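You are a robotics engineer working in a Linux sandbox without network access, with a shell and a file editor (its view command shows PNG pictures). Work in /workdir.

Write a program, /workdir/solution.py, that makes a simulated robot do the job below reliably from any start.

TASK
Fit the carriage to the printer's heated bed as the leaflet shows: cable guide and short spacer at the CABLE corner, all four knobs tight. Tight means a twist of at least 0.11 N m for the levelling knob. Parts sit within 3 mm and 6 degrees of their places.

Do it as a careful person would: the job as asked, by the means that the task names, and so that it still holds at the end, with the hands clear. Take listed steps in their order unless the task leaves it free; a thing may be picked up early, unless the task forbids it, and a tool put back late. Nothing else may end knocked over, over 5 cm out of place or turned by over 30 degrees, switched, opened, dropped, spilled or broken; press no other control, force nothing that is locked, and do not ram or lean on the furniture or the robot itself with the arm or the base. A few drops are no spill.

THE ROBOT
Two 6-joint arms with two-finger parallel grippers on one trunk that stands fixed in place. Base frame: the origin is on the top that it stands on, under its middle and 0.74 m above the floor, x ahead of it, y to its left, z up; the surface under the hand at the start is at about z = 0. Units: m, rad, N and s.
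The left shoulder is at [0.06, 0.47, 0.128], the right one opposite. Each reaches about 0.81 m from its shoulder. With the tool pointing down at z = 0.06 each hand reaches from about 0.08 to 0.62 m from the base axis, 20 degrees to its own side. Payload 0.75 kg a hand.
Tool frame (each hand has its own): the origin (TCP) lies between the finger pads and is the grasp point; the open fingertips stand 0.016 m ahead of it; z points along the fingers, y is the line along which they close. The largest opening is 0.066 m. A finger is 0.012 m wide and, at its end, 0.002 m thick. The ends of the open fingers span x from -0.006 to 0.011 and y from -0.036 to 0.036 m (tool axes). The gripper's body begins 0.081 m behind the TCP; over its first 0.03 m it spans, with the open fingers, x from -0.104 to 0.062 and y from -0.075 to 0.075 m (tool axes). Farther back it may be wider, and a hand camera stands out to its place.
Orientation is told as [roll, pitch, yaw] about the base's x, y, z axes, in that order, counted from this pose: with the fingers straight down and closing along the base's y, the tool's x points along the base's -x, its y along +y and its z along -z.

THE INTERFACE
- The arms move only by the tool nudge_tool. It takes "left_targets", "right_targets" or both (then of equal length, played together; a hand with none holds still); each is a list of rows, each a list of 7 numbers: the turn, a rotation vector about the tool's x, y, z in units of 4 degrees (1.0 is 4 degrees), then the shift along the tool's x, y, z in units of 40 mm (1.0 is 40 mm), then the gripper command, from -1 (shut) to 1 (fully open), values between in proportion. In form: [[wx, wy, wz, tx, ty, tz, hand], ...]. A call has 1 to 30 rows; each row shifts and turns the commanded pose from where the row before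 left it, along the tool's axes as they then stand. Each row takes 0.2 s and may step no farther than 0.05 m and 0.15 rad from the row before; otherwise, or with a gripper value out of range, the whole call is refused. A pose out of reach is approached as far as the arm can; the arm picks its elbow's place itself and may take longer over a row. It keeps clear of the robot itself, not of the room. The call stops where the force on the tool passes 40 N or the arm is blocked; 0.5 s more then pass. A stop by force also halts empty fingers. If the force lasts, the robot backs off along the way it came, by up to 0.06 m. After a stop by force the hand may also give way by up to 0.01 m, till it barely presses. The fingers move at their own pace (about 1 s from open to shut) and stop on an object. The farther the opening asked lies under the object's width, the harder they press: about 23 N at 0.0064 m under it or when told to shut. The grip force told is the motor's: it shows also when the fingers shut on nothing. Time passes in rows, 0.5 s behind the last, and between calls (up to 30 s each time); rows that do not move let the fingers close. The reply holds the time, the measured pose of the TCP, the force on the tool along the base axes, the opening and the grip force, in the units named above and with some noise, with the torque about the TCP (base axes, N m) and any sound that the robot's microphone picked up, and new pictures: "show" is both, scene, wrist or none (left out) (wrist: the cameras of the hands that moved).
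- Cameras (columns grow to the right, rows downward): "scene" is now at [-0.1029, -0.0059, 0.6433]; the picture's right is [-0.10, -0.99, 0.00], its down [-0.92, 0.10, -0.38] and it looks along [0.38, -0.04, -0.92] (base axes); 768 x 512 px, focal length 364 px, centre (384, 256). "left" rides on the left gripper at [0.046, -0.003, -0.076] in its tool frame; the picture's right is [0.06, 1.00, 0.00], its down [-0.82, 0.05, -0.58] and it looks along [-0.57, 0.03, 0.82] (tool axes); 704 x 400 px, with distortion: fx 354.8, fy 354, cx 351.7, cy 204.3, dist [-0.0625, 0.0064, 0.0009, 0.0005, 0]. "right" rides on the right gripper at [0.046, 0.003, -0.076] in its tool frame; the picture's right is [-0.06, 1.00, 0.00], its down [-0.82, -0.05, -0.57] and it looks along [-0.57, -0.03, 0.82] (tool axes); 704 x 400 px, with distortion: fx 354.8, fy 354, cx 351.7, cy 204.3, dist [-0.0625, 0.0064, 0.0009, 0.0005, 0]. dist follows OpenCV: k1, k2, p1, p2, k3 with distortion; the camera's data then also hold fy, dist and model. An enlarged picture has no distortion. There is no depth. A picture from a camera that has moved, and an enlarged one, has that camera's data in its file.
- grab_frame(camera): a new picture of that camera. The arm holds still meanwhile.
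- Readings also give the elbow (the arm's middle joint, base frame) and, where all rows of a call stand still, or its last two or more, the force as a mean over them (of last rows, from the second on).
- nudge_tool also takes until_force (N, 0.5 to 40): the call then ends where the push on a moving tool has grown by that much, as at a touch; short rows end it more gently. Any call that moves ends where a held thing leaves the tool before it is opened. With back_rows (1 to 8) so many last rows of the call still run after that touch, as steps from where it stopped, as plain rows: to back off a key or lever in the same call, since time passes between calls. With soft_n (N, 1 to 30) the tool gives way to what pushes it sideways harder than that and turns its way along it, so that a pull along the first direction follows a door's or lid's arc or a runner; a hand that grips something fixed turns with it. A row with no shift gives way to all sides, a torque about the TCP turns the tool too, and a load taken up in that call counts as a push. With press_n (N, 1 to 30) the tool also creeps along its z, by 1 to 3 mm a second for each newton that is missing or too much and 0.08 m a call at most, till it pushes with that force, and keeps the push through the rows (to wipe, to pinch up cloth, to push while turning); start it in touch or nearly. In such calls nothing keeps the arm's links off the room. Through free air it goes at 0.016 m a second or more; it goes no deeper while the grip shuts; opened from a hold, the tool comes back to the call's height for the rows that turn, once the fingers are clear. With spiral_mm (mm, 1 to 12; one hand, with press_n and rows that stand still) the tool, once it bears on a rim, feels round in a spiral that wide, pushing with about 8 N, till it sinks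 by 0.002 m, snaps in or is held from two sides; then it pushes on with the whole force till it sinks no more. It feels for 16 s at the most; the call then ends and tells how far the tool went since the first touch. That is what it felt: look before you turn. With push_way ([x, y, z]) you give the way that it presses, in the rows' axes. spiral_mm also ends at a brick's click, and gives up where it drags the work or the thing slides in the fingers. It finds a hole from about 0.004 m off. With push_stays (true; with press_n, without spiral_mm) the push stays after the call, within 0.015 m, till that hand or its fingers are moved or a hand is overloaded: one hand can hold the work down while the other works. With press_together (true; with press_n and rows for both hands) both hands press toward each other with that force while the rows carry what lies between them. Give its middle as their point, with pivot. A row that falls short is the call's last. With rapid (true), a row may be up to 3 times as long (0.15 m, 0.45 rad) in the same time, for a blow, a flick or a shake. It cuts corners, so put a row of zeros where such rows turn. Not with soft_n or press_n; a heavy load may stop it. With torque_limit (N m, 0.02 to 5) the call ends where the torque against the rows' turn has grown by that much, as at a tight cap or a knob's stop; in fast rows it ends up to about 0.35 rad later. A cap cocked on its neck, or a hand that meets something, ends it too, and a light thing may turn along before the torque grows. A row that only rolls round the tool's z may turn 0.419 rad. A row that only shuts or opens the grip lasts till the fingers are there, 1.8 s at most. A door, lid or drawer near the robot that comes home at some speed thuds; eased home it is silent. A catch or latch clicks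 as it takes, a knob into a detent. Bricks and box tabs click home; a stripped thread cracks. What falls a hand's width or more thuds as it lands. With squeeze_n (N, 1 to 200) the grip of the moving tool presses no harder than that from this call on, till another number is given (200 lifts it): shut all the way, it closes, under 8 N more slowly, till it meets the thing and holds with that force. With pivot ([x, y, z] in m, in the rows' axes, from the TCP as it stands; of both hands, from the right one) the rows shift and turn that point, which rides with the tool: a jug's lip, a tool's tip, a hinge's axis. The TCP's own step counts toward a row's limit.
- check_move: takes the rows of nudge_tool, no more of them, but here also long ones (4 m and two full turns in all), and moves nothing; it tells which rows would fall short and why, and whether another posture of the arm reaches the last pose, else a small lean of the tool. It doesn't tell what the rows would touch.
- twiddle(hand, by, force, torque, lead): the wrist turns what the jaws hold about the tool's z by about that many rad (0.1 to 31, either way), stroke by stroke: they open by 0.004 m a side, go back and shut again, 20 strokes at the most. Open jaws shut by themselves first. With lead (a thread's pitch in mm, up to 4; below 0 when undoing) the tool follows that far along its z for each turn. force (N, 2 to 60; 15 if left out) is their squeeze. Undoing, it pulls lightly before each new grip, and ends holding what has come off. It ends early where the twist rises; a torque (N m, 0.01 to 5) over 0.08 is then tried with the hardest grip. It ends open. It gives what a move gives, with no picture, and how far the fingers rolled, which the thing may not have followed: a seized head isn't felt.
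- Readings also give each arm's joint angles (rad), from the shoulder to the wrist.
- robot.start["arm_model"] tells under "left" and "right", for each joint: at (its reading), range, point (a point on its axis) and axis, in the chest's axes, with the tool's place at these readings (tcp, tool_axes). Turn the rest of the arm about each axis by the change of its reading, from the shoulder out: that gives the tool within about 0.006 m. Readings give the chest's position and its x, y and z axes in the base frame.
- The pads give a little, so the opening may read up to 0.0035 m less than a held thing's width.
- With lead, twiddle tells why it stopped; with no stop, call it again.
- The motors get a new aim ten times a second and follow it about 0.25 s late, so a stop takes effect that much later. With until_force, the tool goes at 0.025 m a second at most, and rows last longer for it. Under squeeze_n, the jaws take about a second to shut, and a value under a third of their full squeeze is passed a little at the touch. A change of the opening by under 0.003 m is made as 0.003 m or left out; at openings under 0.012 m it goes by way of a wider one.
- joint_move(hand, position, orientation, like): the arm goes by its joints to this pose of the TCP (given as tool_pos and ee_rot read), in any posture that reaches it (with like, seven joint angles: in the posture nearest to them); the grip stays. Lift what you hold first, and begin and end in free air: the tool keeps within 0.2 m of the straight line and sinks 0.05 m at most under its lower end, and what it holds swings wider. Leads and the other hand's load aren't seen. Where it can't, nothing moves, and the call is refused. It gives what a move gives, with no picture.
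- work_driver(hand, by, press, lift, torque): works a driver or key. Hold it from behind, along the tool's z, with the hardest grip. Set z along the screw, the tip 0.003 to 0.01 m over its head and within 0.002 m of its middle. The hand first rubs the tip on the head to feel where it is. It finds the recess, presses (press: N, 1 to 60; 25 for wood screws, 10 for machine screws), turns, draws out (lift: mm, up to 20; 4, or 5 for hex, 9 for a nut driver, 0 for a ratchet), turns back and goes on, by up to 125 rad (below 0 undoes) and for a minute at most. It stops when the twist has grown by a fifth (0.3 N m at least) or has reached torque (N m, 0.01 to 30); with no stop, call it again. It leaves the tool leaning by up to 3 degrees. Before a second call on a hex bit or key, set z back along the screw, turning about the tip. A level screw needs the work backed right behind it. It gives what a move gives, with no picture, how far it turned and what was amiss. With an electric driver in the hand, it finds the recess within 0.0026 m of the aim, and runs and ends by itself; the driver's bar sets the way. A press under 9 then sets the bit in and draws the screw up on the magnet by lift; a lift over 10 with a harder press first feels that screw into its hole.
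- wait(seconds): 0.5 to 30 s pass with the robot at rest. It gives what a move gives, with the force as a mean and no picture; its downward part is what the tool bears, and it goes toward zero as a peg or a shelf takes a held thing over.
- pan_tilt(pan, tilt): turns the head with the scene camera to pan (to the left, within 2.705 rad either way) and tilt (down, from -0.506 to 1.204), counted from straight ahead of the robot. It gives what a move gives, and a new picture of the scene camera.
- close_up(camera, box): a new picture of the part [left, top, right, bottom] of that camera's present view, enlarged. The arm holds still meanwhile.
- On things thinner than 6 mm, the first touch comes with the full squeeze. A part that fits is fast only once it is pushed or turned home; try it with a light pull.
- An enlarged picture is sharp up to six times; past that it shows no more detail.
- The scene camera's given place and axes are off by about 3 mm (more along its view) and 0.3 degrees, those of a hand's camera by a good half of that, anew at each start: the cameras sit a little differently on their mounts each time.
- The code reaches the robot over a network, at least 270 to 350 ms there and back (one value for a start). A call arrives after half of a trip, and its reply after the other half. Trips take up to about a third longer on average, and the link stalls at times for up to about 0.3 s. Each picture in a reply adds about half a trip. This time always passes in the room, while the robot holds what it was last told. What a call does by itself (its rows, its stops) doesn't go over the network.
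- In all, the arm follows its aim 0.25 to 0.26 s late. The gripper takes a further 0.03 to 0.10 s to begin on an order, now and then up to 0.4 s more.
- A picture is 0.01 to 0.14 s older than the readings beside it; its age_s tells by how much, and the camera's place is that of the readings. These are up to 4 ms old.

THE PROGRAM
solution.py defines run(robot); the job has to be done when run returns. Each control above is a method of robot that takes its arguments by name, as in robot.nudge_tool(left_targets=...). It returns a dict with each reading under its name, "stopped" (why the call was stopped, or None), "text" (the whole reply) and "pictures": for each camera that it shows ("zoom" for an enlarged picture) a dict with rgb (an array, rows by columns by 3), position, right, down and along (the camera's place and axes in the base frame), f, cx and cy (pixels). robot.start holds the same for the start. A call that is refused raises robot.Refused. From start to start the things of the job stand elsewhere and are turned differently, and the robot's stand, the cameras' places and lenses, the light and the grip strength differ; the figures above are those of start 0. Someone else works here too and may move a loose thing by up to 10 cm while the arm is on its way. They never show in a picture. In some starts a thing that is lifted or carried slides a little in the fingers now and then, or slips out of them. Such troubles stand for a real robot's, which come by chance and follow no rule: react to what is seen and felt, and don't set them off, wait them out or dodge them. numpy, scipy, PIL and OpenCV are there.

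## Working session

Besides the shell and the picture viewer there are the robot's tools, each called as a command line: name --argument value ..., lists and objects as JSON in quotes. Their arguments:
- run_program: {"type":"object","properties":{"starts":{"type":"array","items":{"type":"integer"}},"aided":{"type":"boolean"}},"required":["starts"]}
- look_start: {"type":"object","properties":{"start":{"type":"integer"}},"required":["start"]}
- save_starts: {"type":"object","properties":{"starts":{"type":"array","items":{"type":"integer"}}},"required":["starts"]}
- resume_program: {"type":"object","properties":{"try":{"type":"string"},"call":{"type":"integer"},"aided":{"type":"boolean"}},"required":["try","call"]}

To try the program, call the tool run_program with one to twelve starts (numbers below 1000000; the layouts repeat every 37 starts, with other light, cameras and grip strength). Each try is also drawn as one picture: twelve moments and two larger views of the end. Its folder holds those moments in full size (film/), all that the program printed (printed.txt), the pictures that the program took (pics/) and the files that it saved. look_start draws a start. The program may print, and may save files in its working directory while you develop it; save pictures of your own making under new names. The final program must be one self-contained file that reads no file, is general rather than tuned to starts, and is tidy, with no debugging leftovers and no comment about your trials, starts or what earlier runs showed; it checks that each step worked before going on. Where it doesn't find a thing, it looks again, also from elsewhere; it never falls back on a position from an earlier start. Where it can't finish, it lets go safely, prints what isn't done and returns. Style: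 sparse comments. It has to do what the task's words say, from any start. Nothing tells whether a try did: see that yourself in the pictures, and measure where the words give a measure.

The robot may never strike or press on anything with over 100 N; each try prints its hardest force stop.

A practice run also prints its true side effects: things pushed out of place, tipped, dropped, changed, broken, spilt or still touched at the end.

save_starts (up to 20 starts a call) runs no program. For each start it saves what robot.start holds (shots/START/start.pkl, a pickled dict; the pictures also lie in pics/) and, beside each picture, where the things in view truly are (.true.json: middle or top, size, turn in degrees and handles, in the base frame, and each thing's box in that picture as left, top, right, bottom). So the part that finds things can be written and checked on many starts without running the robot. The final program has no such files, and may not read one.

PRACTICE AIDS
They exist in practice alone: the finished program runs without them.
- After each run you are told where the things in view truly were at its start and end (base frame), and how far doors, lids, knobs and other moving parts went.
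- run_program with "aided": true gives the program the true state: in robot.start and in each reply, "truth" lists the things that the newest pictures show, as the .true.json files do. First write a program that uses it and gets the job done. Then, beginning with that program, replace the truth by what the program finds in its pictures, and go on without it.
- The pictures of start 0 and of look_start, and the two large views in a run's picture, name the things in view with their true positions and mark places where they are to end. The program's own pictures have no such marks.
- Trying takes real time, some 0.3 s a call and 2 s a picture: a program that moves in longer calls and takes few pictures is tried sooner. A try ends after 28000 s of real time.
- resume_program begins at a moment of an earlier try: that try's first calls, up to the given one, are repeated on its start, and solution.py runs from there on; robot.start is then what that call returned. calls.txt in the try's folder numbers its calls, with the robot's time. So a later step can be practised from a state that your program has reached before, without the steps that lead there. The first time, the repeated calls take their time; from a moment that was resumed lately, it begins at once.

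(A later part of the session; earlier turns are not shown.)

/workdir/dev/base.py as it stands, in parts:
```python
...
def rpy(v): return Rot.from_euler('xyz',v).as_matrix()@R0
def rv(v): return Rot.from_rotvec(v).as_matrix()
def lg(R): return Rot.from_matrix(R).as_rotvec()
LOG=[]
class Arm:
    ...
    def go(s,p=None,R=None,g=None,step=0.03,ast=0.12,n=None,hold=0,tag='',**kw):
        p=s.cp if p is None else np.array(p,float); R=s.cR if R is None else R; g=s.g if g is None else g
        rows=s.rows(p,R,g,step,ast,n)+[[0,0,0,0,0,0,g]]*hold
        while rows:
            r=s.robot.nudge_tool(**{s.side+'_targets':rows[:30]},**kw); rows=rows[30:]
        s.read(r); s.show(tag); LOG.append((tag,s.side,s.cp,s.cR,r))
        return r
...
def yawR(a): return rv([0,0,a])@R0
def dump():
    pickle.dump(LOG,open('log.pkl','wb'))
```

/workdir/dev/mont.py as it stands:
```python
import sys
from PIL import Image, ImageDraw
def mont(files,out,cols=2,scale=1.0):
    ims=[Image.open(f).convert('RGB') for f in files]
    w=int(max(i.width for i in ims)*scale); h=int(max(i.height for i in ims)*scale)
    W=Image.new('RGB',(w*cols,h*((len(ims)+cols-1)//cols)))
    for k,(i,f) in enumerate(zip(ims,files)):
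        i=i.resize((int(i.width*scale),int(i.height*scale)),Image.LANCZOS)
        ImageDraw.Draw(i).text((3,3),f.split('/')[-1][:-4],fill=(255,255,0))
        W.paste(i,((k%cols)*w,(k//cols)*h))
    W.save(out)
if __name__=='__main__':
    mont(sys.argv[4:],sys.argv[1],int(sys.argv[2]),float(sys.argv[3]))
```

View /workdir/pics/a.png

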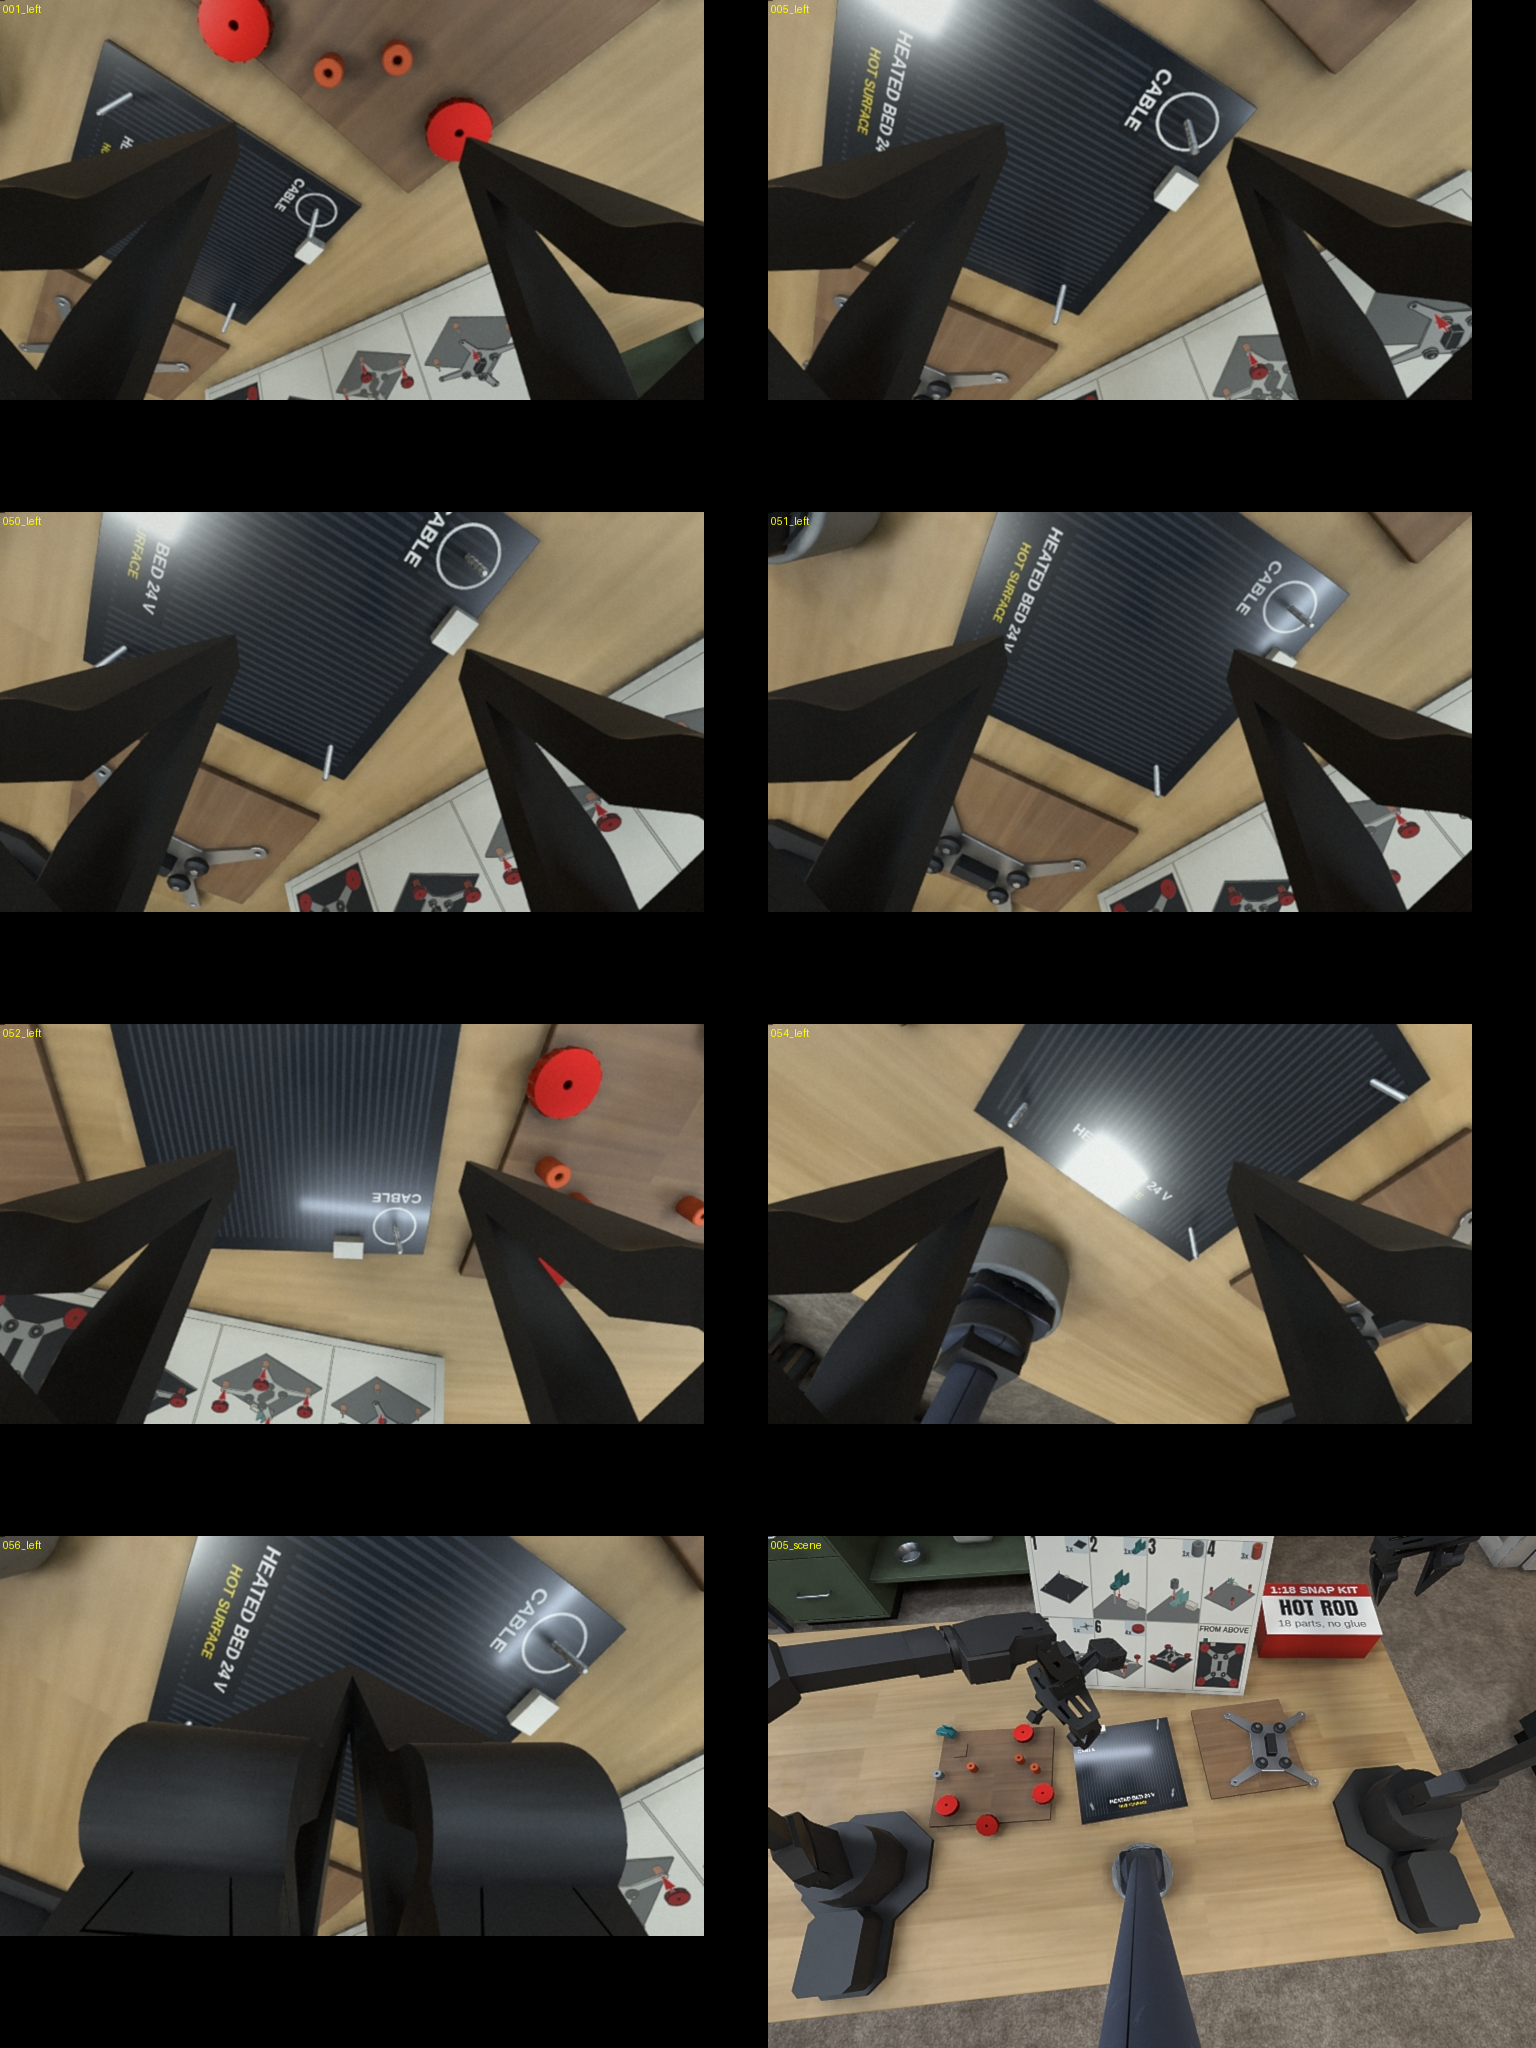

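```bash
cd /workdir; cat > dev/kin0.py <<'EOF'
import numpy as np, pickle
from base import *
class Kin:
    def __init__(s,start,side):
        m=start['arm_model'][side]; ix=[0,1,3,4,5,6]
        c=np.array(start['chest position'])
        s.at=np.array(m['at'])[ix]; s.pt=np.array(m['point'])[ix]+c; s.ax=np.array(m['axis'])[ix]; s.ax/=np.linalg.norm(s.ax,axis=1)[:,None]
        s.tcp=np.array(m['tcp'])+c; s.R=Rot.from_matrix(np.array(m['tool_axes']).T).as_matrix()
    def fk(s,q,jac=False):
        R=np.eye(3); t=np.zeros(3); A=[];P=[]
        for i in range(6):
            A.append(R@s.ax[i]); P.append(R@s.pt[i]+t)
            Ri=rv(s.ax[i]*(q[i]-s.at[i])); t=t+R@(s.pt[i]-Ri@s.pt[i]); R=R@Ri
        p=R@s.tcp+t; Rt=R@s.R
        if jac: return p,Rt,np.array([[*np.cross(a,p-b),*a] for a,b in zip(A,P)]).T
        return p,Rt
    def ik(s,p,R,q):
        q=np.array(q,float)
        for i in range(30):
            a,b,J=s.fk(q,True); e=np.r_[p-a,lg(R@b.T)]
            q+=np.linalg.solve(J,e)
            if np.abs(e).max()<1e-8: break
        return q
IX=[0,1,3,4,5,6]
EOF
cd dev; python3 - <<'EOF'
from kin0 import *
L=pickle.load(open('../runs/003_start0/log.pkl','rb'))
K=Kin(L[0][4],'left')
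st=np.radians(0.1)
for tag,side,cp,cR,r in L:
    q=np.array(r['left_joint angles'])[IX]; qq=np.round(q/st)*st
    p,R,J=K.fk(qq,True); qc=K.ik(cp,cR,q)
    qr=K.ik(np.array(r['left_tool_pos']),rpy(r['left_ee_rot']),q)
    tau=J.T@np.r_[r['left_contact_force'],r['left_moment']]
    print(f'{tag:6s}',np.round((p-r['left_tool_pos'])*1e3,1),'q',np.round(q*1e3).astype(int),'qc-q',np.round((qc-q)*1e3,1),'tau',np.round(tau,2))
EOF
```

```text
start  [-0.4 -0.1  0.5] q [ 119  -87 1583    2 1656  119] qc-q [-0.6  1.   0.4 -0.6 -1.1 -1.3] tau [ 0.09 -0.1  -0.09  0.04 -0.   -0.02]
a      [-0.1 -0.1  0.1] q [ 984  -79 1957  -12 1271   -2] qc-q [ -1.2  10.9  -7.   12.1 -10.5 -16. ] tau [0.11 0.38 2.86 0.1  1.91 0.03]
hold   [-0.2  0.1 -0.3] q [ 988  -75 1957  -12 1269   -2] qc-q [ -5.2   6.9  -7.   12.1  -8.5 -16. ] tau [-0.31  0.62  3.2  -0.13  1.98  0.03]
hold   [-0.   0.   0.1] q [ 988  -75 1955  -12 1269   -2] qc-q [ -5.2   6.9  -5.   12.1  -8.5 -16. ] tau [-0.06  0.32  2.65  0.04  1.8   0.02]
b      [-0.1 -0.2  0.1] q [1107  281 1637  -14 1232   12] qc-q [  0.1   5.4 -14.9  14.1   1.8  -5.6] tau [ 0.16  0.6   3.54 -0.02  2.47 -0.06]
hold   [0.  0.2 0.2] q [1107  283 1634  -14 1232   12] qc-q [  0.1   3.4 -11.9  14.1   1.8  -5.6] tau [-0.15  0.72  3.54 -0.11  2.28 -0.01]
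s01    [0.2 0.2 0.7] q [1107  284 1628  -14 1232   12] qc-q [-2.   3.8 -8.  14.1  2.5 -7.7] tau [ 0.22  0.68  3.88  0.02  2.39 -0.01]
s01    [0.2 0.3 0.2] q [1107  288 1627  -14 1232   12] qc-q [-4.1  1.2 -9.1 14.1  3.2 -9.8] tau [-0.25  0.87  3.95 -0.11  2.43  0.01]
s01    [ 0.2 -0.1  0.2] q [1107  288 1625  -14 1232   10] qc-q [-6.2  2.7 -9.2 14.1  3.9 -9.9] tau [0.24 0.75 4.05 0.09 2.45 0.01]
s01    [0.1 0.1 0.5] q [1105  288 1623  -14 1232    9] qc-q [ -6.3   4.1  -9.3  14.1   4.7 -11. ] tau [0.27 1.06 3.72 0.1  1.96 0.01]
s01    [0.1 0.1 0.3] q [1103  288 1623  -14 1232    7] qc-q [ -6.4   5.5 -11.5  14.1   5.4 -11.1] tau [0.21 0.7  3.54 0.06 1.98 0.01]
s01    [-0.  -0.2 -0.2] q [1101  293 1616  -14 1234    3] qc-q [-6.4  1.9 -6.6 14.1  4.1 -9.2] tau [0.54 0.7  4.03 0.23 2.36 0.  ]
s0-1   [ 0.2  0.2 -0.2] q [1100  293 1616  -14 1234    3] qc-q [-3.4  0.5 -4.5 14.1  3.4 -7.1] tau [ 0.26 -0.28  1.96  0.1   1.54  0.02]
s0-1   [ 0.5 -0.3  0.4] q [1100  293 1614  -14 1234    3] qc-q [-1.3 -0.9 -0.3 14.1  2.7 -5. ] tau [-0.21  0.18  2.64 -0.14  1.8   0.  ]
s0-1   [ 0.5 -0.2  0.4] q [1100  293 1614  -14 1234    3] qc-q [ 0.8 -2.3  1.8 14.1  1.9 -2.9] tau [ 0.1  -0.36 -0.06 -0.01  0.23 -0.01]
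s0-1   [0.4 0.3 0.1] q [1100  293 1616  -14 1234    3] qc-q [ 2.9 -3.8  1.9 14.1  1.2 -0.8] tau [-0.39 -1.44 -1.62 -0.29 -0.31 -0.03]
s0-1   [-0.2 -0.1  0.6] q [1105  293 1618  -12 1234    7] qc-q [ 0.  -5.2  2.  12.1  0.5 -2.7] tau [-0.3  -1.22 -2.05 -0.22 -0.73 -0.03]
s0-1   [-0.  -0.2  0.4] q [1107  293 1621  -12 1232    9] qc-q [ 0.1 -6.6  1.1 12.1  1.8 -2.6] tau [-0.4  -0.67 -2.08 -0.25 -0.98 -0.04]
s11    [ 0.  -0.3  0.5] q [1107  293 1623  -12 1232    9] qc-q [-0.9 -9.3  3.3 12.1  0.4 -3.7] tau [-0.09 -0.85 -2.37 -0.16 -1.19 -0.06]
s11    [ 0.1 -0.3  0.6] q [1107  293 1625  -12 1232    9] qc-q [ -2.  -12.1   5.5  12.1  -1.   -4.7] tau [-0.52 -1.12 -3.05 -0.29 -1.61 -0.03]
s11    [ 0.2 -0.1  0.1] q [1107  293 1634  -12 1230    9] qc-q [ -3.1 -14.9   0.6  12.1  -0.3  -5.8] tau [-0.01 -1.11 -3.36 -0.08 -1.71 -0.02]
s11    [0.1 0.1 0. ] q [1107  293 1635  -12 1230    9] qc-q [ -4.1 -17.7   3.8  12.1  -1.7  -6.9] tau [ 0.23 -0.88 -3.45  0.05 -1.81 -0.01]
s11    [-0.3  0.2 -0.2] q [1107  293 1641  -12 1230    9] qc-q [ -5.2 -20.4   1.9  12.1  -3.1  -7.9] tau [ 0.2  -0.44 -3.47  0.05 -2.04  0.05]
s11    [-0.4 -0.  -0.1] q [1107  293 1644  -12 1229    9] qc-q [ -6.3 -23.2   3.   12.1  -3.4  -9. ] tau [ 0.13 -0.49 -3.68  0.14 -2.14  0.06]
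s1-1   [-0.4 -0.3  0.7] q [1107  291 1644  -12 1229    9] qc-q [ -5.2 -18.4  -1.1  12.1  -2.1  -7.9] tau [-0.12  0.18 -2.    0.06 -1.37  0.06]
s1-1   [-0.4 -0.2  0.5] q [1107  291 1644  -12 1229    9] qc-q [ -4.1 -15.7  -5.2  12.1  -0.7  -6.9] tau [-0.35  1.81  1.83 -0.09  0.37 -0.01]
s1-1   [-0.6 -0.2  0.1] q [1107  291 1642  -12 1229    9] qc-q [ -3.1 -12.9  -7.4  12.1   0.7  -5.8] tau [-0.02  1.43  2.83  0.11  1.13  0.04]
s1-1   [-0.3 -0.6  0.4] q [1107  291 1639  -12 1229    9] qc-q [ -2.  -10.1  -8.5  12.1   2.   -4.7] tau [-0.35  1.58  3.11 -0.08  1.4  -0.01]
s1-1   [-0.1  0.3  0.6] q [1107  291 1637  -12 1230   10] qc-q [ -0.9  -7.3 -10.7  12.1   2.4  -4.7] tau [-0.46  1.7   3.12 -0.16  1.22 -0.03]
s1-1   [0.1 0.1 0.4] q [1108  291 1634  -14 1232   10] qc-q [ -0.9  -4.6 -11.9  14.1   1.8  -3.6] tau [-0.15  1.81  3.57 -0.04  1.48 -0.02]
s21    [ 0.4 -0.2  0.3] q [1108  291 1627  -14 1234   12] qc-q [-0.9 -5.6 -6.8 14.1  2.8 -5.6] tau [-0.54  1.15  3.23 -0.17  1.54  0.01]
s21    [0.3 0.1 0.2] q [1108  291 1627  -14 1237   12] qc-q [-0.9 -6.7 -8.7 14.1  2.8 -5.6] tau [-0.23  1.31  2.68  0.02  1.05  0.01]
s21    [0.3 0.1 0.3] q [1108  291 1623  -14 1241   12] qc-q [-0.9 -7.8 -6.6 14.1  1.8 -5.6] tau [-0.51  2.    3.57 -0.17  1.37  0.  ]
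s21    [ 0.5 -0.1  0.5] q [1108  291 1621  -14 1241   12] qc-q [-0.9 -8.9 -6.5 14.1  4.8 -5.6] tau [-0.34  1.59  3.22 -0.1   1.3  -0.02]
s21    [0.4 0.1 0.5] q [1108  291 1620  -14 1246   12] qc-q [-0.9 -9.9 -7.5 14.1  2.8 -5.6] tau [-0.17  1.96  3.33 -0.01  1.24  0.02]
s21    [0.4 0.3 0.2] q [1108  291 1618  -14 1248   12] qc-q [ -0.9 -11.   -7.4  14.1   3.8  -5.6] tau [ 0.05  1.23  1.91  0.1   0.55 -0.02]
s2-1   [-0.  -0.4  0.5] q [1110  291 1616  -14 1248   12] qc-q [-2.9 -9.9 -3.5 14.1  0.8 -5.6] tau [0.45 1.18 2.26 0.29 0.99 0.02]
s2-1   [-0.1 -0.3  0.4] q [1110  291 1616  -14 1248   12] qc-q [-2.9 -8.9 -1.5 14.1 -2.2 -5.6] tau [-0.12  1.08  1.57 -0.06  0.68  0.02]
s2-1   [0.4 0.1 0.3] q [1108  291 1616  -14 1248   12] qc-q [-0.9 -7.8  0.4 14.1 -5.2 -5.6] tau [0.01 0.38 1.   0.06 0.77 0.02]
s2-1   [0.2 0.5 0.4] q [1108  291 1616  -14 1246   12] qc-q [-0.9 -6.7  2.3 14.1 -6.2 -5.6] tau [ 0.07 -0.36 -0.09  0.09  0.31 -0.01]
s2-1   [ 0.3 -0.   0.5] q [1108  291 1616  -14 1241   12] qc-q [-0.9 -5.6  4.2 14.1 -4.2 -5.6] tau [ 0.56 -0.89 -1.3   0.32 -0.31  0.05]
s2-1   [ 0.4 -0.2  0.7] q [1108  291 1616  -14 1237   12] qc-q [-0.9 -4.6  6.1 14.1 -3.2 -5.6] tau [-0.3  -0.93 -1.94 -0.11 -0.73  0.01]
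c      [0.2 0.3 0.4] q [1145  379 1417  -14 1349   47] qc-q [  0.9   6.5 -16.5  14.1   7.4  -1.8] tau [-0.27  0.83  3.87 -0.05  2.41 -0.03]
d      [0.3 0.3 0.3] q [1251  335 1410  -12 1438  152] qc-q [ -2.  -36.4 -11.9  12.2   7.7  -3.8] tau [-0.51  2.81  1.27 -0.16 -0.67 -0.02]
e      [-0.2 -0.3 -0.1] q [1255  332 1400  -14 1449 1246] qc-q [ -6.3 -33.5  -1.7  14.9  -3.9   1.9] tau [-0.18  0.95 -1.26 -0.17 -1.28 -0.  ]
f      [-0.5 -0.2  0.1] q [ 1255   328  1401   -16  1447 -1239] qc-q [ -5.8 -29.7  -2.4  15.3  -2.  -12.4] tau [ 0.35  0.81 -1.15  0.09 -1.48  0.01]
g      [0.  0.  0.2] q [1255  344 1529  -16 1271  148] qc-q [-6.  -1.2  7.1 16.2 -7.6  0.2] tau [ 0.77 -1.94 -1.12  0.16  0.26 -0.06]
```

```bash
cd /workdir; cat > dev/e2.py <<'EOF'
def proj(p,P):
    d=np.array(P)-p['position']; z=d@p['along']; return np.array([p['cx']+p['f']*(d@p['right'])/z,p['cy']+p['f']*(d@p['down'])/z])
def run(robot):
    t0=time.time(); print('t0',t0)
    T=robot.start['truth']; get=lambda n:[o for o in T if o['name']==n]
    sc=robot.start['pictures']['scene']
    def zoom(cam,c,w):
        t=time.time()
        r=robot.close_up(camera=cam,box=[int(c[0]-w/2),int(c[1]-w/3),int(c[0]+w/2),int(c[1]+w/3)])
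        p=r['pictures']['zoom']; print('zoom',cam,p['rgb'].shape,{k:v for k,v in p.items() if k!='rgb'},round(time.time()-t,2)); LOG.append(('zoom',cam,None,None,r))
    L=Arm(robot,'left'); Rr=Arm(robot,'right'); LOG.append(('start','left',L.cp,L.cR,robot.start))
    bed=np.array(get('heated bed')[0]['centre'])
    zoom('scene',proj(sc,bed),190)
    zoom('scene',proj(sc,get('bed carriage')[0]['centre']),170)
    zoom('scene',proj(sc,get('cable guide')[0]['centre']),120)
    def look(A,P,yaw,z,tag):
        t=time.time()
        A.go([P[0],P[1],0.14],yawR(yaw)); print('move',round(time.time()-t,2))
        t=time.time()
        A.go([P[0],P[1],z],yawR(yaw),show='wrist',tag=tag); print('move+pic',round(time.time()-t,2))
        zoom(A.side,[352,90],240)
    look(L,get('cable guide')[0]['centre'],0,0.065,'guide')
    look(L,get('cable guide')[0]['centre'],-1.5,0.065,'guide')
    look(L,get('long spacer')[0]['centre'],-1,0.06,'sp')
    look(L,get('levelling knob')[3]['centre'],-1,0.06,'knob')
    look(L,bed+[0.07,0.08,0],-1,0.07,'screw')
    zoom('left',[352,200],600)
    L.go([0.25,0.3,0.2])
    look(Rr,get('bed carriage')[0]['centre'],0.5,0.12,'carr')
    look(Rr,np.array(get('bed carriage')[0]['centre'])+[0.07,0.07,0],0.5,0.06,'carr')
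    look(Rr,bed+[-0.07,-0.08,0],0.0,0.07,'screw')
    print('total',time.time()-t0,time.time())
    dump()
EOF
cat dev/base.py dev/e2.py > solution.py
```

```text
(no output)
```

run_program --starts '[0,12]' --aided true

```text
start 0: the program ran to its end; ended at 39 s after 29 calls; force stops 0; side effects: none; picture: runs/004_start0/film.png
truly, at the start (base frame, m): heated bed middle [0.213, 0.011, 0.019], turned -85.0 degrees; cable guide middle [0.324, 0.37, 0.015], turned 154.0 degrees; short spacer middle [0.227, 0.368, 0.015], turned 112.0 degrees; long spacer middle [0.234, 0.304, 0.017], turned -79.0 degrees; long spacer middle [0.243, 0.215, 0.017], turned -1.0 degrees; long spacer middle [0.22, 0.185, 0.017], turned -92.0 degrees; bed carriage middle [0.225, -0.272, 0.018], turned 85.0 degrees; levelling knob middle [0.161, 0.343, 0.015], turned -92.0 degrees; levelling knob middle [0.118, 0.269, 0.013], turned 28.0 degrees; levelling knob middle [0.167, 0.17, 0.015], turned 112.0 degrees; levelling knob middle [0.301, 0.21, 0.015], turned 15.0 degrees; model kit box middle [0.52, -0.43, 0.035], turned -96.0 degrees; spacer board middle [0.223, 0.266, 0.006], turned -92.0 degrees; carriage board middle [0.235, -0.231, 0.004], turned -87.0 degrees; leaflet middle [0.485, -0.055, 0.133], turned -99.0 degrees
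truly, at the end (base frame, m): heated bed middle [0.213, 0.011, 0.019], turned -85.0 degrees; cable guide middle [0.324, 0.37, 0.015], turned 154.0 degrees; short spacer middle [0.227, 0.368, 0.015], turned 112.0 degrees; long spacer middle [0.234, 0.304, 0.017], turned -79.0 degrees; long spacer middle [0.243, 0.215, 0.017], turned -1.0 degrees; long spacer middle [0.22, 0.185, 0.017], turned -92.0 degrees; bed carriage middle [0.225, -0.272, 0.018], turned 85.0 degrees; levelling knob middle [0.161, 0.343, 0.015], turned -92.0 degrees; levelling knob middle [0.118, 0.269, 0.013], turned 28.0 degrees; levelling knob middle [0.167, 0.17, 0.015], turned 112.0 degrees; levelling knob middle [0.301, 0.21, 0.015], turned 15.0 degrees; carriage board middle [0.235, -0.231, 0.004], turned -87.0 degrees; spacer board middle [0.223, 0.266, 0.006], turned -92.0 degrees; leaflet middle [0.485, -0.055, 0.133], turned -99.0 degrees
, 0.1275, 0.1487]), 'right': array([0.8093, 0.5873, 0.0086]), 'down': array([ 0.4746, -0.6626,  0.5795]), 'along': array([ 0.3461, -0.4649, -0.8149]), 'f': 327.9, 'cx': 352.1, 'cy': 203.4, 'age_s': 0.046} 1.66
 left t 26.4 p [0.2522 0.2974 0.1978] err mm [ 2.2 -2.6 -2.2] rot deg [ 0.65 -0.06 -0.17] F [ 6.9 -7.2  2.2] M [-0.14 -0.23  0.02] w 0.0659 q [ 0.74  -0.321  0.     2.005 -0.009  1.464 -0.264] 
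 right t 29.1 p [ 0.2276 -0.2728  0.1415] err mm [ 2.6 -0.8  1.5] rot deg [-0.1  -0.77 -0.17] F [0.7 0.5 6.3] M [-0.19  0.25  0.  ] w 0.0659 q [ 0.874 -0.288  0.     2.168 -0.012  1.255  0.38 ] 
move 3.37
carr right t 30.1 p [ 0.2265 -0.2725  0.1225] err mm [ 1.5 -0.5  2.5] rot deg [-0.12 -0.85  0.11] F [0.4 0.3 5.6] M [-0.15  0.2   0.  ] w 0.0659 q [ 0.88  -0.267  0.     2.217 -0.014  1.187  0.382] 
move+pic 3.12
zoom right (397, 704, 3) {'position': array([ 0.1837, -0.2924,  0.197 ]), 'right': array([-0.4289,  0.9033, -0.0089]), 'down': array([0.7304, 0.3526, 0.585 ]), 'along': array([ 0.5316,  0.2444, -0.811 ]), 'f': 848.0, 'cx': 351.3, 'cy': 478.9, 'age_s': 0.036} 1.54
 right t 32.4 p [ 0.2929 -0.2055  0.1394] err mm [-2.1 -3.5 -0.6] rot deg [-0.68 -0.43 -0.06] F [-8.3 -8.6 -4.2] M [ 0.16 -0.12 -0.07] w 0.0659 q [ 0.857  0.023  0.     1.845 -0.014  1.279  0.36 ] 
move 2.39
carr right t 33.9 p [ 0.297  -0.2012  0.0656] err mm [2.  0.8 5.6] rot deg [-0.25 -0.73  0.17] F [1.3 2.1 4.9] M [-0.14  0.21 -0.03] w 0.0659 q [ 0.855  0.134  0.     1.969 -0.014  1.037  0.36 ] 
move+pic 2.93
zoom right (397, 704, 3) {'position': array([ 0.2541, -0.2213,  0.1406]), 'right': array([-0.4295,  0.903 , -0.0108]), 'down': array([0.7312, 0.3546, 0.5828]), 'along': array([ 0.5302,  0.2424, -0.8125]), 'f': 848.0, 'cx': 351.3, 'cy': 478.9, 'age_s': 0.054} 1.49
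 right t 37.0 p [ 0.1459 -0.0737  0.1368] err mm [ 2.9 -4.7 -3.2] rot deg [-0.86 -0.69 -0.12] F [ -2.7 -12.8  -3.1] M [ 0.25 -0.12  0.05] w 0.0659 q [ 1.365  0.199  0.     1.621 -0.014  1.335  1.368] 
move 4.06
screw right t 38.5 p [ 0.1453 -0.0684  0.0705] err mm [2.3 0.6 0.5] rot deg [-0.4  -0.69 -0.  ] F [0.5 2.3 5.1] M [-0.21  0.06 -0.02] w 0.0659 q [ 1.368  0.283  0.     1.735 -0.014  1.131  1.372] 
move+pic 2.99
zoom right (397, 704, 3) {'position': array([ 0.0982, -0.0656,  0.1452]), 'right': array([ 0.0591,  0.9982, -0.0067]), 'down': array([ 0.8097, -0.0441,  0.5853]), 'along': array([ 0.5839, -0.0401, -0.8108]), 'f': 848.0, 'cx': 351.3, 'cy': 478.9, 'age_s': 0.026} 1.59
total 70.62978148460388 1798209392.2231011

start 12: the program ran to its end; ended at 42 s after 29 calls; force stops 0; side effects: none; picture: runs/004_start12/film.png
truly, at the start (base frame, m): heated bed middle [0.222, 0.016, 0.019], turned -84.0 degrees; cable guide middle [0.294, 0.335, 0.018], turned -90.0 degrees; short spacer middle [0.234, 0.323, 0.015], turned -97.0 degrees; long spacer middle [0.23, 0.288, 0.017], turned -90.0 degrees; long spacer middle [0.23, 0.25, 0.017], turned -118.0 degrees; long spacer middle [0.23, 0.184, 0.017], turned -90.0 degrees; bed carriage middle [0.215, -0.251, 0.018], turned -49.0 degrees; levelling knob middle [-0.007, 0.223, 0.007], turned 115.0 degrees; levelling knob middle [0.1, 0.271, 0.007], turned 77.0 degrees; levelling knob middle [0.172, 0.17, 0.015], turned 54.0 degrees; levelling knob middle [0.292, 0.22, 0.015], turned -90.0 degrees; leaflet middle [0.484, -0.07, 0.133], turned -91.0 degrees; carriage board middle [0.219, -0.21, 0.004], turned -91.0 degrees; spacer board middle [0.23, 0.265, 0.006], turned -90.0 degrees
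truly, at the end (base frame, m): heated bed middle [0.222, 0.016, 0.019], turned -84.0 degrees; cable guide middle [0.294, 0.335, 0.018], turned -90.0 degrees; short spacer middle [0.234, 0.323, 0.015], turned -97.0 degrees; long spacer middle [0.23, 0.288, 0.017], turned -90.0 degrees; long spacer middle [0.23, 0.25, 0.017], turned -118.0 degrees; long spacer middle [0.23, 0.184, 0.017], turned -90.0 degrees; bed carriage middle [0.215, -0.251, 0.018], turned -49.0 degrees; levelling knob middle [-0.007, 0.223, 0.007], turned 115.0 degrees; levelling knob middle [0.1, 0.271, 0.007], turned 77.0 degrees; levelling knob middle [0.172, 0.17, 0.015], turned 54.0 degrees; levelling knob middle [0.292, 0.22, 0.015], turned -90.0 degrees; carriage board middle [0.219, -0.21, 0.004], turned -91.0 degrees; spacer board middle [0.23, 0.265, 0.006], turned -90.0 degrees; leaflet middle [0.484, -0.07, 0.133], turned -91.0 degrees
position': array([0.266 , 0.1549, 0.1377]), 'right': array([0.8075, 0.5899, 0.0094]), 'down': array([ 0.4757, -0.6604,  0.581 ]), 'along': array([ 0.349 , -0.4646, -0.8139]), 'f': 327.9, 'cx': 352.1, 'cy': 203.4, 'age_s': 0.041} 1.8
 left t 28.3 p [0.2521 0.3157 0.1851] err mm [  2.1  15.7 -14.9] rot deg [ 0.49 -0.02 -0.  ] F [ 8.1 -8.1  2.5] M [-0.11 -0.25  0.01] w 0.066 q [ 0.682 -0.358  0.     2.079 -0.007  1.426 -0.318] 
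 right t 31.2 p [ 0.215  -0.2499  0.1393] err mm [ 0.   1.1 -0.7] rot deg [ 0.05  0.16 -0.23] F [5.7 9.9 2.1] M [-0.2   0.19 -0.04] w 0.066 q [ 0.955 -0.246  0.     2.136  0.002  1.253  0.459] 
move 4.58
carr right t 32.4 p [ 0.2156 -0.251   0.1265] err mm [0.6 0.  6.5] rot deg [ 1.12 -0.63 -0.05] F [0.1 1.8 5.5] M [-0.24  0.13 -0.01] w 0.066 q [ 0.951 -0.248  0.     2.183  0.002  1.183  0.45 ] 
move+pic 2.5
zoom right (397, 704, 3) {'position': array([ 0.1725, -0.2721,  0.2012]), 'right': array([-0.4266,  0.9043,  0.0136]), 'down': array([0.733 , 0.3368, 0.591 ]), 'along': array([ 0.5299,  0.2621, -0.8065]), 'f': 848.0, 'cx': 351.3, 'cy': 478.9, 'age_s': 0.025} 1.76
 right t 34.9 p [ 0.2821 -0.1829  0.144 ] err mm [-2.9 -1.9  4. ] rot deg [ 0.84 -0.46 -0.17] F [-7.7 -8.4 -3.9] M [ 0.16 -0.21  0.  ] w 0.066 q [0.911 0.038 0.    1.808 0.002 1.279 0.412] 
move 2.44
carr right t 36.4 p [ 0.2864 -0.1787  0.0684] err mm [1.4 2.3 8.4] rot deg [ 1.18 -0.73 -0.16] F [-0.4  1.   5.7] M [-0.27  0.11  0.  ] w 0.066 q [0.908 0.148 0.    1.937 0.003 1.033 0.408] 
move+pic 3.74
zoom right (397, 704, 3) {'position': array([ 0.243 , -0.1997,  0.1428]), 'right': array([-0.4264,  0.9044,  0.0132]), 'down': array([0.7326, 0.3367, 0.5916]), 'along': array([ 0.5306,  0.2619, -0.8061]), 'f': 848.0, 'cx': 351.3, 'cy': 478.9, 'age_s': 0.044} 1.61
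 right t 39.6 p [ 0.1526 -0.0678  0.1436] err mm [ 0.6 -3.8  3.6] rot deg [ 0.69 -0.29  0.  ] F [ -3.4 -13.3  -3.8] M [ 0.24 -0.06  0.  ] w 0.066 q [ 1.346  0.199  0.     1.597 -0.002  1.332  1.346] 
move 3.41
screw right t 41.0 p [ 0.1527 -0.0625  0.0791] err mm [0.7 1.5 9.1] rot deg [ 1.09 -0.4   0.  ] F [0.8 1.2 5.1] M [-0.23  0.04 -0.03] w 0.066 q [ 1.349  0.278  0.     1.71  -0.002  1.133  1.349] 
move+pic 3.1
zoom right (397, 704, 3) {'position': array([ 0.1054, -0.0608,  0.154 ]), 'right': array([0.058 , 0.9981, 0.0208]), 'down': array([ 0.8121, -0.0593,  0.5805]), 'along': array([ 0.5806, -0.0168, -0.814 ]), 'f': 848.0, 'cx': 351.3, 'cy': 478.9, 'age_s': 0.031} 1.96
total 74.07250261306763 1798209395.6682804
```

```bash
cd /workdir; for d in $(ls -d runs/* | tail -2); do echo $d; grep -E "^(t0|total)" $d/printed.txt; done;  cut -c1-330 $d/printed.txt; ls $d/pics/*.png
```

```text
runs/004_start0
t0 1798209321.5933187
total 70.62978148460388 1798209392.2231011
runs/004_start12
t0 1798209321.5957758
total 74.07250261306763 1798209395.6682804
t0 1798209321.5957758
zoom scene (512, 768, 3) {'position': array([-0.1042, -0.004 ,  0.6422]), 'right': array([-0.0717, -0.9974,  0.    ]), 'down': array([-0.9296,  0.0669, -0.3624]), 'along': array([ 0.3614, -0.026 , -0.932 ]), 'f': 1391.8, 'cx': 472.9, 'cy': 409.6, 'age_s': 0.042} 1.54
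zoom scene (512, 768, 3) {'position': array([-0.1042, -0.004 ,  0.6422]), 'right': array([-0.0717, -0.9974,  0.    ]), 'down': array([-0.9296,  0.0669, -0.3624]), 'along': array([ 0.3614, -0.026 , -0.932 ]), 'f': 1546.4, 'cx': -105.5, 'cy': 449.1, 'age_s': 0.046} 1.59
zoom scene (512, 768, 3) {'position': array([-0.1042, -0.004 ,  0.6422]), 'right': array([-0.0717, -0.9974,  0.    ]), 'down': array([-0.9296,  0.0669, -0.3624]), 'along': array([ 0.3614, -0.026 , -0.932 ]), 'f': 2203.6, 'cx': 1516.8, 'cy': 633.6, 'age_s': 0.047} 1.83
 left t 4.0 p [0.2943 0.3359 0.1452] err mm [0.3 0.9 5.2] rot deg [ 0.   -0.52  0.  ] F [1.1 0.5 6.3] M [0.08 0.22 0.03] w 0.066 q [ 0.524 -0.257  0.     2.126 -0.005  1.265  0.524] 
move 2.92
guide left t 5.5 p [0.2953 0.3346 0.07  ] err mm [ 1.3 -0.4  5. ] rot deg [-0.   -0.63 -0.06] F [ 0.9 -0.6  6.7] M [0.02 0.24 0.02] w 0.066 q [ 0.525 -0.134  0.     2.283 -0.007  0.986  0.527] 
move+pic 3.09
zoom left (397, 704, 3) {'position': array([0.2483, 0.3327, 0.1445]), 'right': array([-0.0606,  0.9982,  0.0011]), 'down': array([0.8107, 0.0486, 0.5835]), 'along': array([ 0.5824,  0.0363, -0.812 ]), 'f': 848.0, 'cx': 351.3, 'cy': 478.9, 'age_s': 0.054} 1.43
 left t 9.7 p [0.2921 0.3365 0.1328] err mm [-1.9  1.5 -7.2] rot deg [0.84 1.04 0.35] F [ 1.2 -1.4 -8. ] M [-0.2  -0.24  0.07] w 0.066 q [ 0.525 -0.229  0.     2.145 -0.005  1.25  -0.967] 
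move 3.98
guide left t 11.2 p [0.2959 0.3345 0.0718] err mm [ 1.9 -0.5  6.8] rot deg [-0.19 -0.59  0.17] F [ 1.5 -0.9  6.3] M [0.1  0.18 0.06] w 0.066 q [ 0.524 -0.14   0.     2.279 -0.005  0.991 -0.972] 
move+pic 2.68
zoom left (397, 704, 3) {'position': array([0.2888, 0.3818, 0.1472]), 'right': array([0.9909, 0.1341, 0.0112]), 'down': array([ 0.1031, -0.8101,  0.5772]), 'along': array([ 0.0865, -0.5708, -0.8165]), 'f': 848.0, 'cx': 351.3, 'cy': 478.9, 'age_s': 0.052} 1.72
 left t 14.1 p [0.2304 0.2915 0.1331] err mm [ 0.4  3.5 -6.9] rot deg [ 1.22  0.64 -0.17] F [ 2.7 -0.9 -8.8] M [-0.17 -0.2  -0.08] w 0.066 q [ 0.813 -0.298  0.     2.208 -0.007  1.257 -0.188] 
move 2.72
sp left t 15.6 p [0.2323 0.288  0.0649] err mm [2.3 0.  4.9] rot deg [-0.3  -0.81  0.  ] F [ 1.7 -0.7  6.3] M [ 0.17  0.13 -0.03] w 0.066 q [ 0.819 -0.195  0.     2.365 -0.009  0.958 -0.178] 
move+pic 3.11
zoom left (397, 704, 3) {'position': array([0.2038, 0.3267, 0.14  ]), 'right': array([0.8069, 0.5906, 0.0091]), 'down': array([ 0.4745, -0.6573,  0.5855]), 'along': array([ 0.3518, -0.4681, -0.8106]), 'f': 848.0, 'cx': 351.3, 'cy': 478.9, 'age_s': 0.025} 1.83
 left t 18.4 p [0.2909 0.2242 0.1392] err mm [-1.1  4.2 -0.8] rot deg [ 0.17 -0.37  0.  ] F [-7.8  7.4 -2.7] M [-0.14 -0.16 -0.03] w 0.066 q [ 0.82  -0.03   0.     1.908 -0.007  1.262 -0.178] 
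move 2.6
knob left t 20.0 p [0.2948 0.2205 0.0651] err mm [2.8 0.5 5.1] rot deg [-0.2  -0.74 -0.11] F [ 0.8 -0.8  4.9] M [ 0.18  0.17 -0.02] w 0.066 q [ 0.82   0.086  0.     2.037 -0.009  1.009 -0.178] 
move+pic 2.76
zoom left (397, 704, 3) {'position': array([0.2659, 0.2595, 0.1391]), 'right': array([0.8074, 0.5899, 0.0088]), 'down': array([ 0.4749, -0.6586,  0.5836]), 'along': array([ 0.35 , -0.467, -0.812]), 'f': 848.0, 'cx': 351.3, 'cy': 478.9, 'age_s': 0.024} 1.48
 left t 22.6 p [0.2927 0.1217 0.1253] err mm [  0.7  25.7 -14.7] rot deg [ 0.52 -0.28  0.11] F [-8.7 14.7 -3.3] M [-0.11 -0.1  -0.05] w 0.066 q [ 0.986  0.246  0.     1.593 -0.009  1.309 -0.01 ] 
move 2.75
screw left t 24.2 p [0.294  0.1164 0.0627] err mm [ 2.  20.4 -7.3] rot deg [-0.06 -0.65 -0.11] F [ 1.  -1.7  5.4] M [ 0.23  0.11 -0.02] w 0.066 q [ 0.99   0.326  0.     1.695 -0.01   1.115 -0.009] 
move+pic 3.75
zoom left (397, 704, 3) {'position': array([0.2661, 0.1549, 0.1379]), 'right': array([0.8074, 0.59  , 0.0094]), 'down': array([ 0.4756, -0.6601,  0.5814]), 'along': array([ 0.3493, -0.465 , -0.8135]), 'f': 848.0, 'cx': 351.3, 'cy': 478.9, 'age_s': 0.057} 1.75
zoom left (397, 704, 3) {'position': array([0.266 , 0.1549, 0.1377]), 'right': array([0.8075, 0.5899, 0.0094]), 'down': array([ 0.4757, -0.6604,  0.581 ]), 'along': array([ 0.349 , -0.4646, -0.8139]), 'f': 327.9, 'cx': 352.1, 'cy': 203.4, 'age_s': 0.041} 1.8
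 left t 28.3 p [0.2521 0.3157 0.1851] err mm [  2.1  15.7 -14.9] rot deg [ 0.49 -0.02 -0.  ] F [ 8.1 -8.1  2.5] M [-0.11 -0.25  0.01] w 0.066 q [ 0.682 -0.358  0.     2.079 -0.007  1.426 -0.318] 
 right t 31.2 p [ 0.215  -0.2499  0.1393] err mm [ 0.   1.1 -0.7] rot deg [ 0.05  0.16 -0.23] F [5.7 9.9 2.1] M [-0.2   0.19 -0.04] w 0.066 q [ 0.955 -0.246  0.     2.136  0.002  1.253  0.459] 
move 4.58
carr right t 32.4 p [ 0.2156 -0.251   0.1265] err mm [0.6 0.  6.5] rot deg [ 1.12 -0.63 -0.05] F [0.1 1.8 5.5] M [-0.24  0.13 -0.01] w 0.066 q [ 0.951 -0.248  0.     2.183  0.002  1.183  0.45 ] 
move+pic 2.5
zoom right (397, 704, 3) {'position': array([ 0.1725, -0.2721,  0.2012]), 'right': array([-0.4266,  0.9043,  0.0136]), 'down': array([0.733 , 0.3368, 0.591 ]), 'along': array([ 0.5299,  0.2621, -0.8065]), 'f': 848.0, 'cx': 351.3, 'cy': 478.9, 'age_s': 0.025} 1.76
 right t 34.9 p [ 0.2821 -0.1829  0.144 ] err mm [-2.9 -1.9  4. ] rot deg [ 0.84 -0.46 -0.17] F [-7.7 -8.4 -3.9] M [ 0.16 -0.21  0.  ] w 0.066 q [0.911 0.038 0.    1.808 0.002 1.279 0.412] 
move 2.44
carr right t 36.4 p [ 0.2864 -0.1787  0.0684] err mm [1.4 2.3 8.4] rot deg [ 1.18 -0.73 -0.16] F [-0.4  1.   5.7] M [-0.27  0.11  0.  ] w 0.066 q [0.908 0.148 0.    1.937 0.003 1.033 0.408] 
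move+pic 3.74
zoom right (397, 704, 3) {'position': array([ 0.243 , -0.1997,  0.1428]), 'right': array([-0.4264,  0.9044,  0.0132]), 'down': array([0.7326, 0.3367, 0.5916]), 'along': array([ 0.5306,  0.2619, -0.8061]), 'f': 848.0, 'cx': 351.3, 'cy': 478.9, 'age_s': 0.044} 1.61
 right t 39.6 p [ 0.1526 -0.0678  0.1436] err mm [ 0.6 -3.8  3.6] rot deg [ 0.69 -0.29  0.  ] F [ -3.4 -13.3  -3.8] M [ 0.24 -0.06  0.  ] w 0.066 q [ 1.346  0.199  0.     1.597 -0.002  1.332  1.346] 
move 3.41
screw right t 41.0 p [ 0.1527 -0.0625  0.0791] err mm [0.7 1.5 9.1] rot deg [ 1.09 -0.4   0.  ] F [0.8 1.2 5.1] M [-0.23  0.04 -0.03] w 0.066 q [ 1.349  0.278  0.     1.71  -0.002  1.133  1.349] 
move+pic 3.1
zoom right (397, 704, 3) {'position': array([ 0.1054, -0.0608,  0.154 ]), 'right': array([0.058 , 0.9981, 0.0208]), 'down': array([ 0.8121, -0.0593,  0.5805]), 'along': array([ 0.5806, -0.0168, -0.814 ]), 'f': 848.0, 'cx': 351.3, 'cy': 478.9, 'age_s': 0.031} 1.96
total 74.07250261306763 1798209395.6682804
runs/004_start12/pics/000_left.png
runs/004_start12/pics/000_right.png
runs/004_start12/pics/000_scene.png
runs/004_start12/pics/001_zoom.png
runs/004_start12/pics/002_zoom.png
runs/004_start12/pics/003_zoom.png
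runs/004_start12/pics/005_left.png
runs/004_start12/pics/007_zoom.png
runs/004_start12/pics/009_left.png
runs/004_start12/pics/011_zoom.png
runs/004_start12/pics/013_left.png
runs/004_start12/pics/014_zoom.png
runs/004_start12/pics/017_left.png
runs/004_start12/pics/018_zoom.png
runs/004_start12/pics/021_left.png
runs/004_start12/pics/022_zoom.png
runs/004_start12/pics/023_zoom.png
runs/004_start12/pics/027_right.png
runs/004_start12/pics/028_zoom.png
runs/004_start12/pics/031_right.png
runs/004_start12/pics/032_zoom.png
runs/004_start12/pics/034_right.png
runs/004_start12/pics/036_zoom.png
```

```bash
cd /workdir; python3 - <<'EOF'
import pickle
L=pickle.load(open('runs/004_start12/log.pkl','rb'))
for l in L:
    if l[0]!='zoom':
        ex={k:v for k,v in l[4].items() if k not in L[0][4] and k not in ('truth','text','arm_model')}
        extra=[t for t in l[4]['text'].split('\n') if not t.startswith(('left_','right_','chest','head','time_s'))]
        print(l[0],extra,list(l[4].keys())[-6:])
EOF
cd runs/004_start12/pics; python3 /workdir/dev/mont.py /workdir/pics/a.png 2 1 00[123]_zoom.png 005_left.png 007_zoom.png 011_zoom.png 014_zoom.png 018_zoom.png;  python3 /workdir/dev/mont.py /workdir/pics/b.png 2 1 021_left.png 022_zoom.png 027_right.png 028_zoom.png 031_right.png 032_zoom.png 034_right.png 036_zoom.png
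```

```text
start [] ['chest position', 'chest axes', 'head pan, tilt', 'truth', 'pictures', 'arm_model']
 ["left joints allow a turn about the tool's z of: [3.491, -2.443]"] ["left joints allow a turn about the tool's z of", 'chest position', 'chest axes', 'head pan, tilt', 'truth', 'pictures']
guide ["left joints allow a turn about the tool's z of: [3.491, -2.443]"] ["left joints allow a turn about the tool's z of", 'chest position', 'chest axes', 'head pan, tilt', 'truth', 'pictures']
 ["left joints allow a turn about the tool's z of: [2.094, -4.014]"] ["left joints allow a turn about the tool's z of", 'chest position', 'chest axes', 'head pan, tilt', 'truth', 'pictures']
guide ["left joints allow a turn about the tool's z of: [2.094, -4.014]"] ["left joints allow a turn about the tool's z of", 'chest position', 'chest axes', 'head pan, tilt', 'truth', 'pictures']
 ["left joints allow a turn about the tool's z of: [2.793, -3.142]"] ["left joints allow a turn about the tool's z of", 'chest position', 'chest axes', 'head pan, tilt', 'truth', 'pictures']
sp ["left joints allow a turn about the tool's z of: [2.793, -3.142]"] ["left joints allow a turn about the tool's z of", 'chest position', 'chest axes', 'head pan, tilt', 'truth', 'pictures']
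 ["left joints allow a turn about the tool's z of: [2.793, -3.142]"] ["left joints allow a turn about the tool's z of", 'chest position', 'chest axes', 'head pan, tilt', 'truth', 'pictures']
knob ["left joints allow a turn about the tool's z of: [2.793, -3.142]"] ["left joints allow a turn about the tool's z of", 'chest position', 'chest axes', 'head pan, tilt', 'truth', 'pictures']
 ['left hand out of reach, approached as far as the arm can: row 5 (row 5: the arm would meet the other arm; short by 0.023 m and 0.0 rad)', "left joints allow a turn about the tool's z of: [2.967, -2.967]", 'the left wrist leant on something, up to 6 N'] ['the left wrist leant on something, up to 6 N', 'chest position', 'chest axes', 'head pan, tilt', 'truth', 'pictures']
screw ["left joints allow a turn about the tool's z of: [2.967, -2.967]", 'the left wrist leant on something, up to 6 N'] ['the left wrist leant on something, up to 6 N', 'chest position', 'chest axes', 'head pan, tilt', 'truth', 'pictures']
 ["left joints allow a turn about the tool's z of: [2.618, -3.316]"] ["left joints allow a turn about the tool's z of", 'chest position', 'chest axes', 'head pan, tilt', 'truth', 'pictures']
 ["right joints allow a turn about the tool's z of: [2.618, -3.491]"] ["right joints allow a turn about the tool's z of", 'chest position', 'chest axes', 'head pan, tilt', 'truth', 'pictures']
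carr ["right joints allow a turn about the tool's z of: [2.618, -3.491]"] ["right joints allow a turn about the tool's z of", 'chest position', 'chest axes', 'head pan, tilt', 'truth', 'pictures']
 ["right joints allow a turn about the tool's z of: [2.618, -3.316]"] ["right joints allow a turn about the tool's z of", 'chest position', 'chest axes', 'head pan, tilt', 'truth', 'pictures']
carr ["right joints allow a turn about the tool's z of: [2.618, -3.316]"] ["right joints allow a turn about the tool's z of", 'chest position', 'chest axes', 'head pan, tilt', 'truth', 'pictures']
 ["right joints allow a turn about the tool's z of: [1.571, -4.363]"] ["right joints allow a turn about the tool's z of", 'chest position', 'chest axes', 'head pan, tilt', 'truth', 'pictures']
screw ["right joints allow a turn about the tool's z of: [1.571, -4.363]"] ["right joints allow a turn about the tool's z of", 'chest position', 'chest axes', 'head pan, tilt', 'truth', 'pictures']
```

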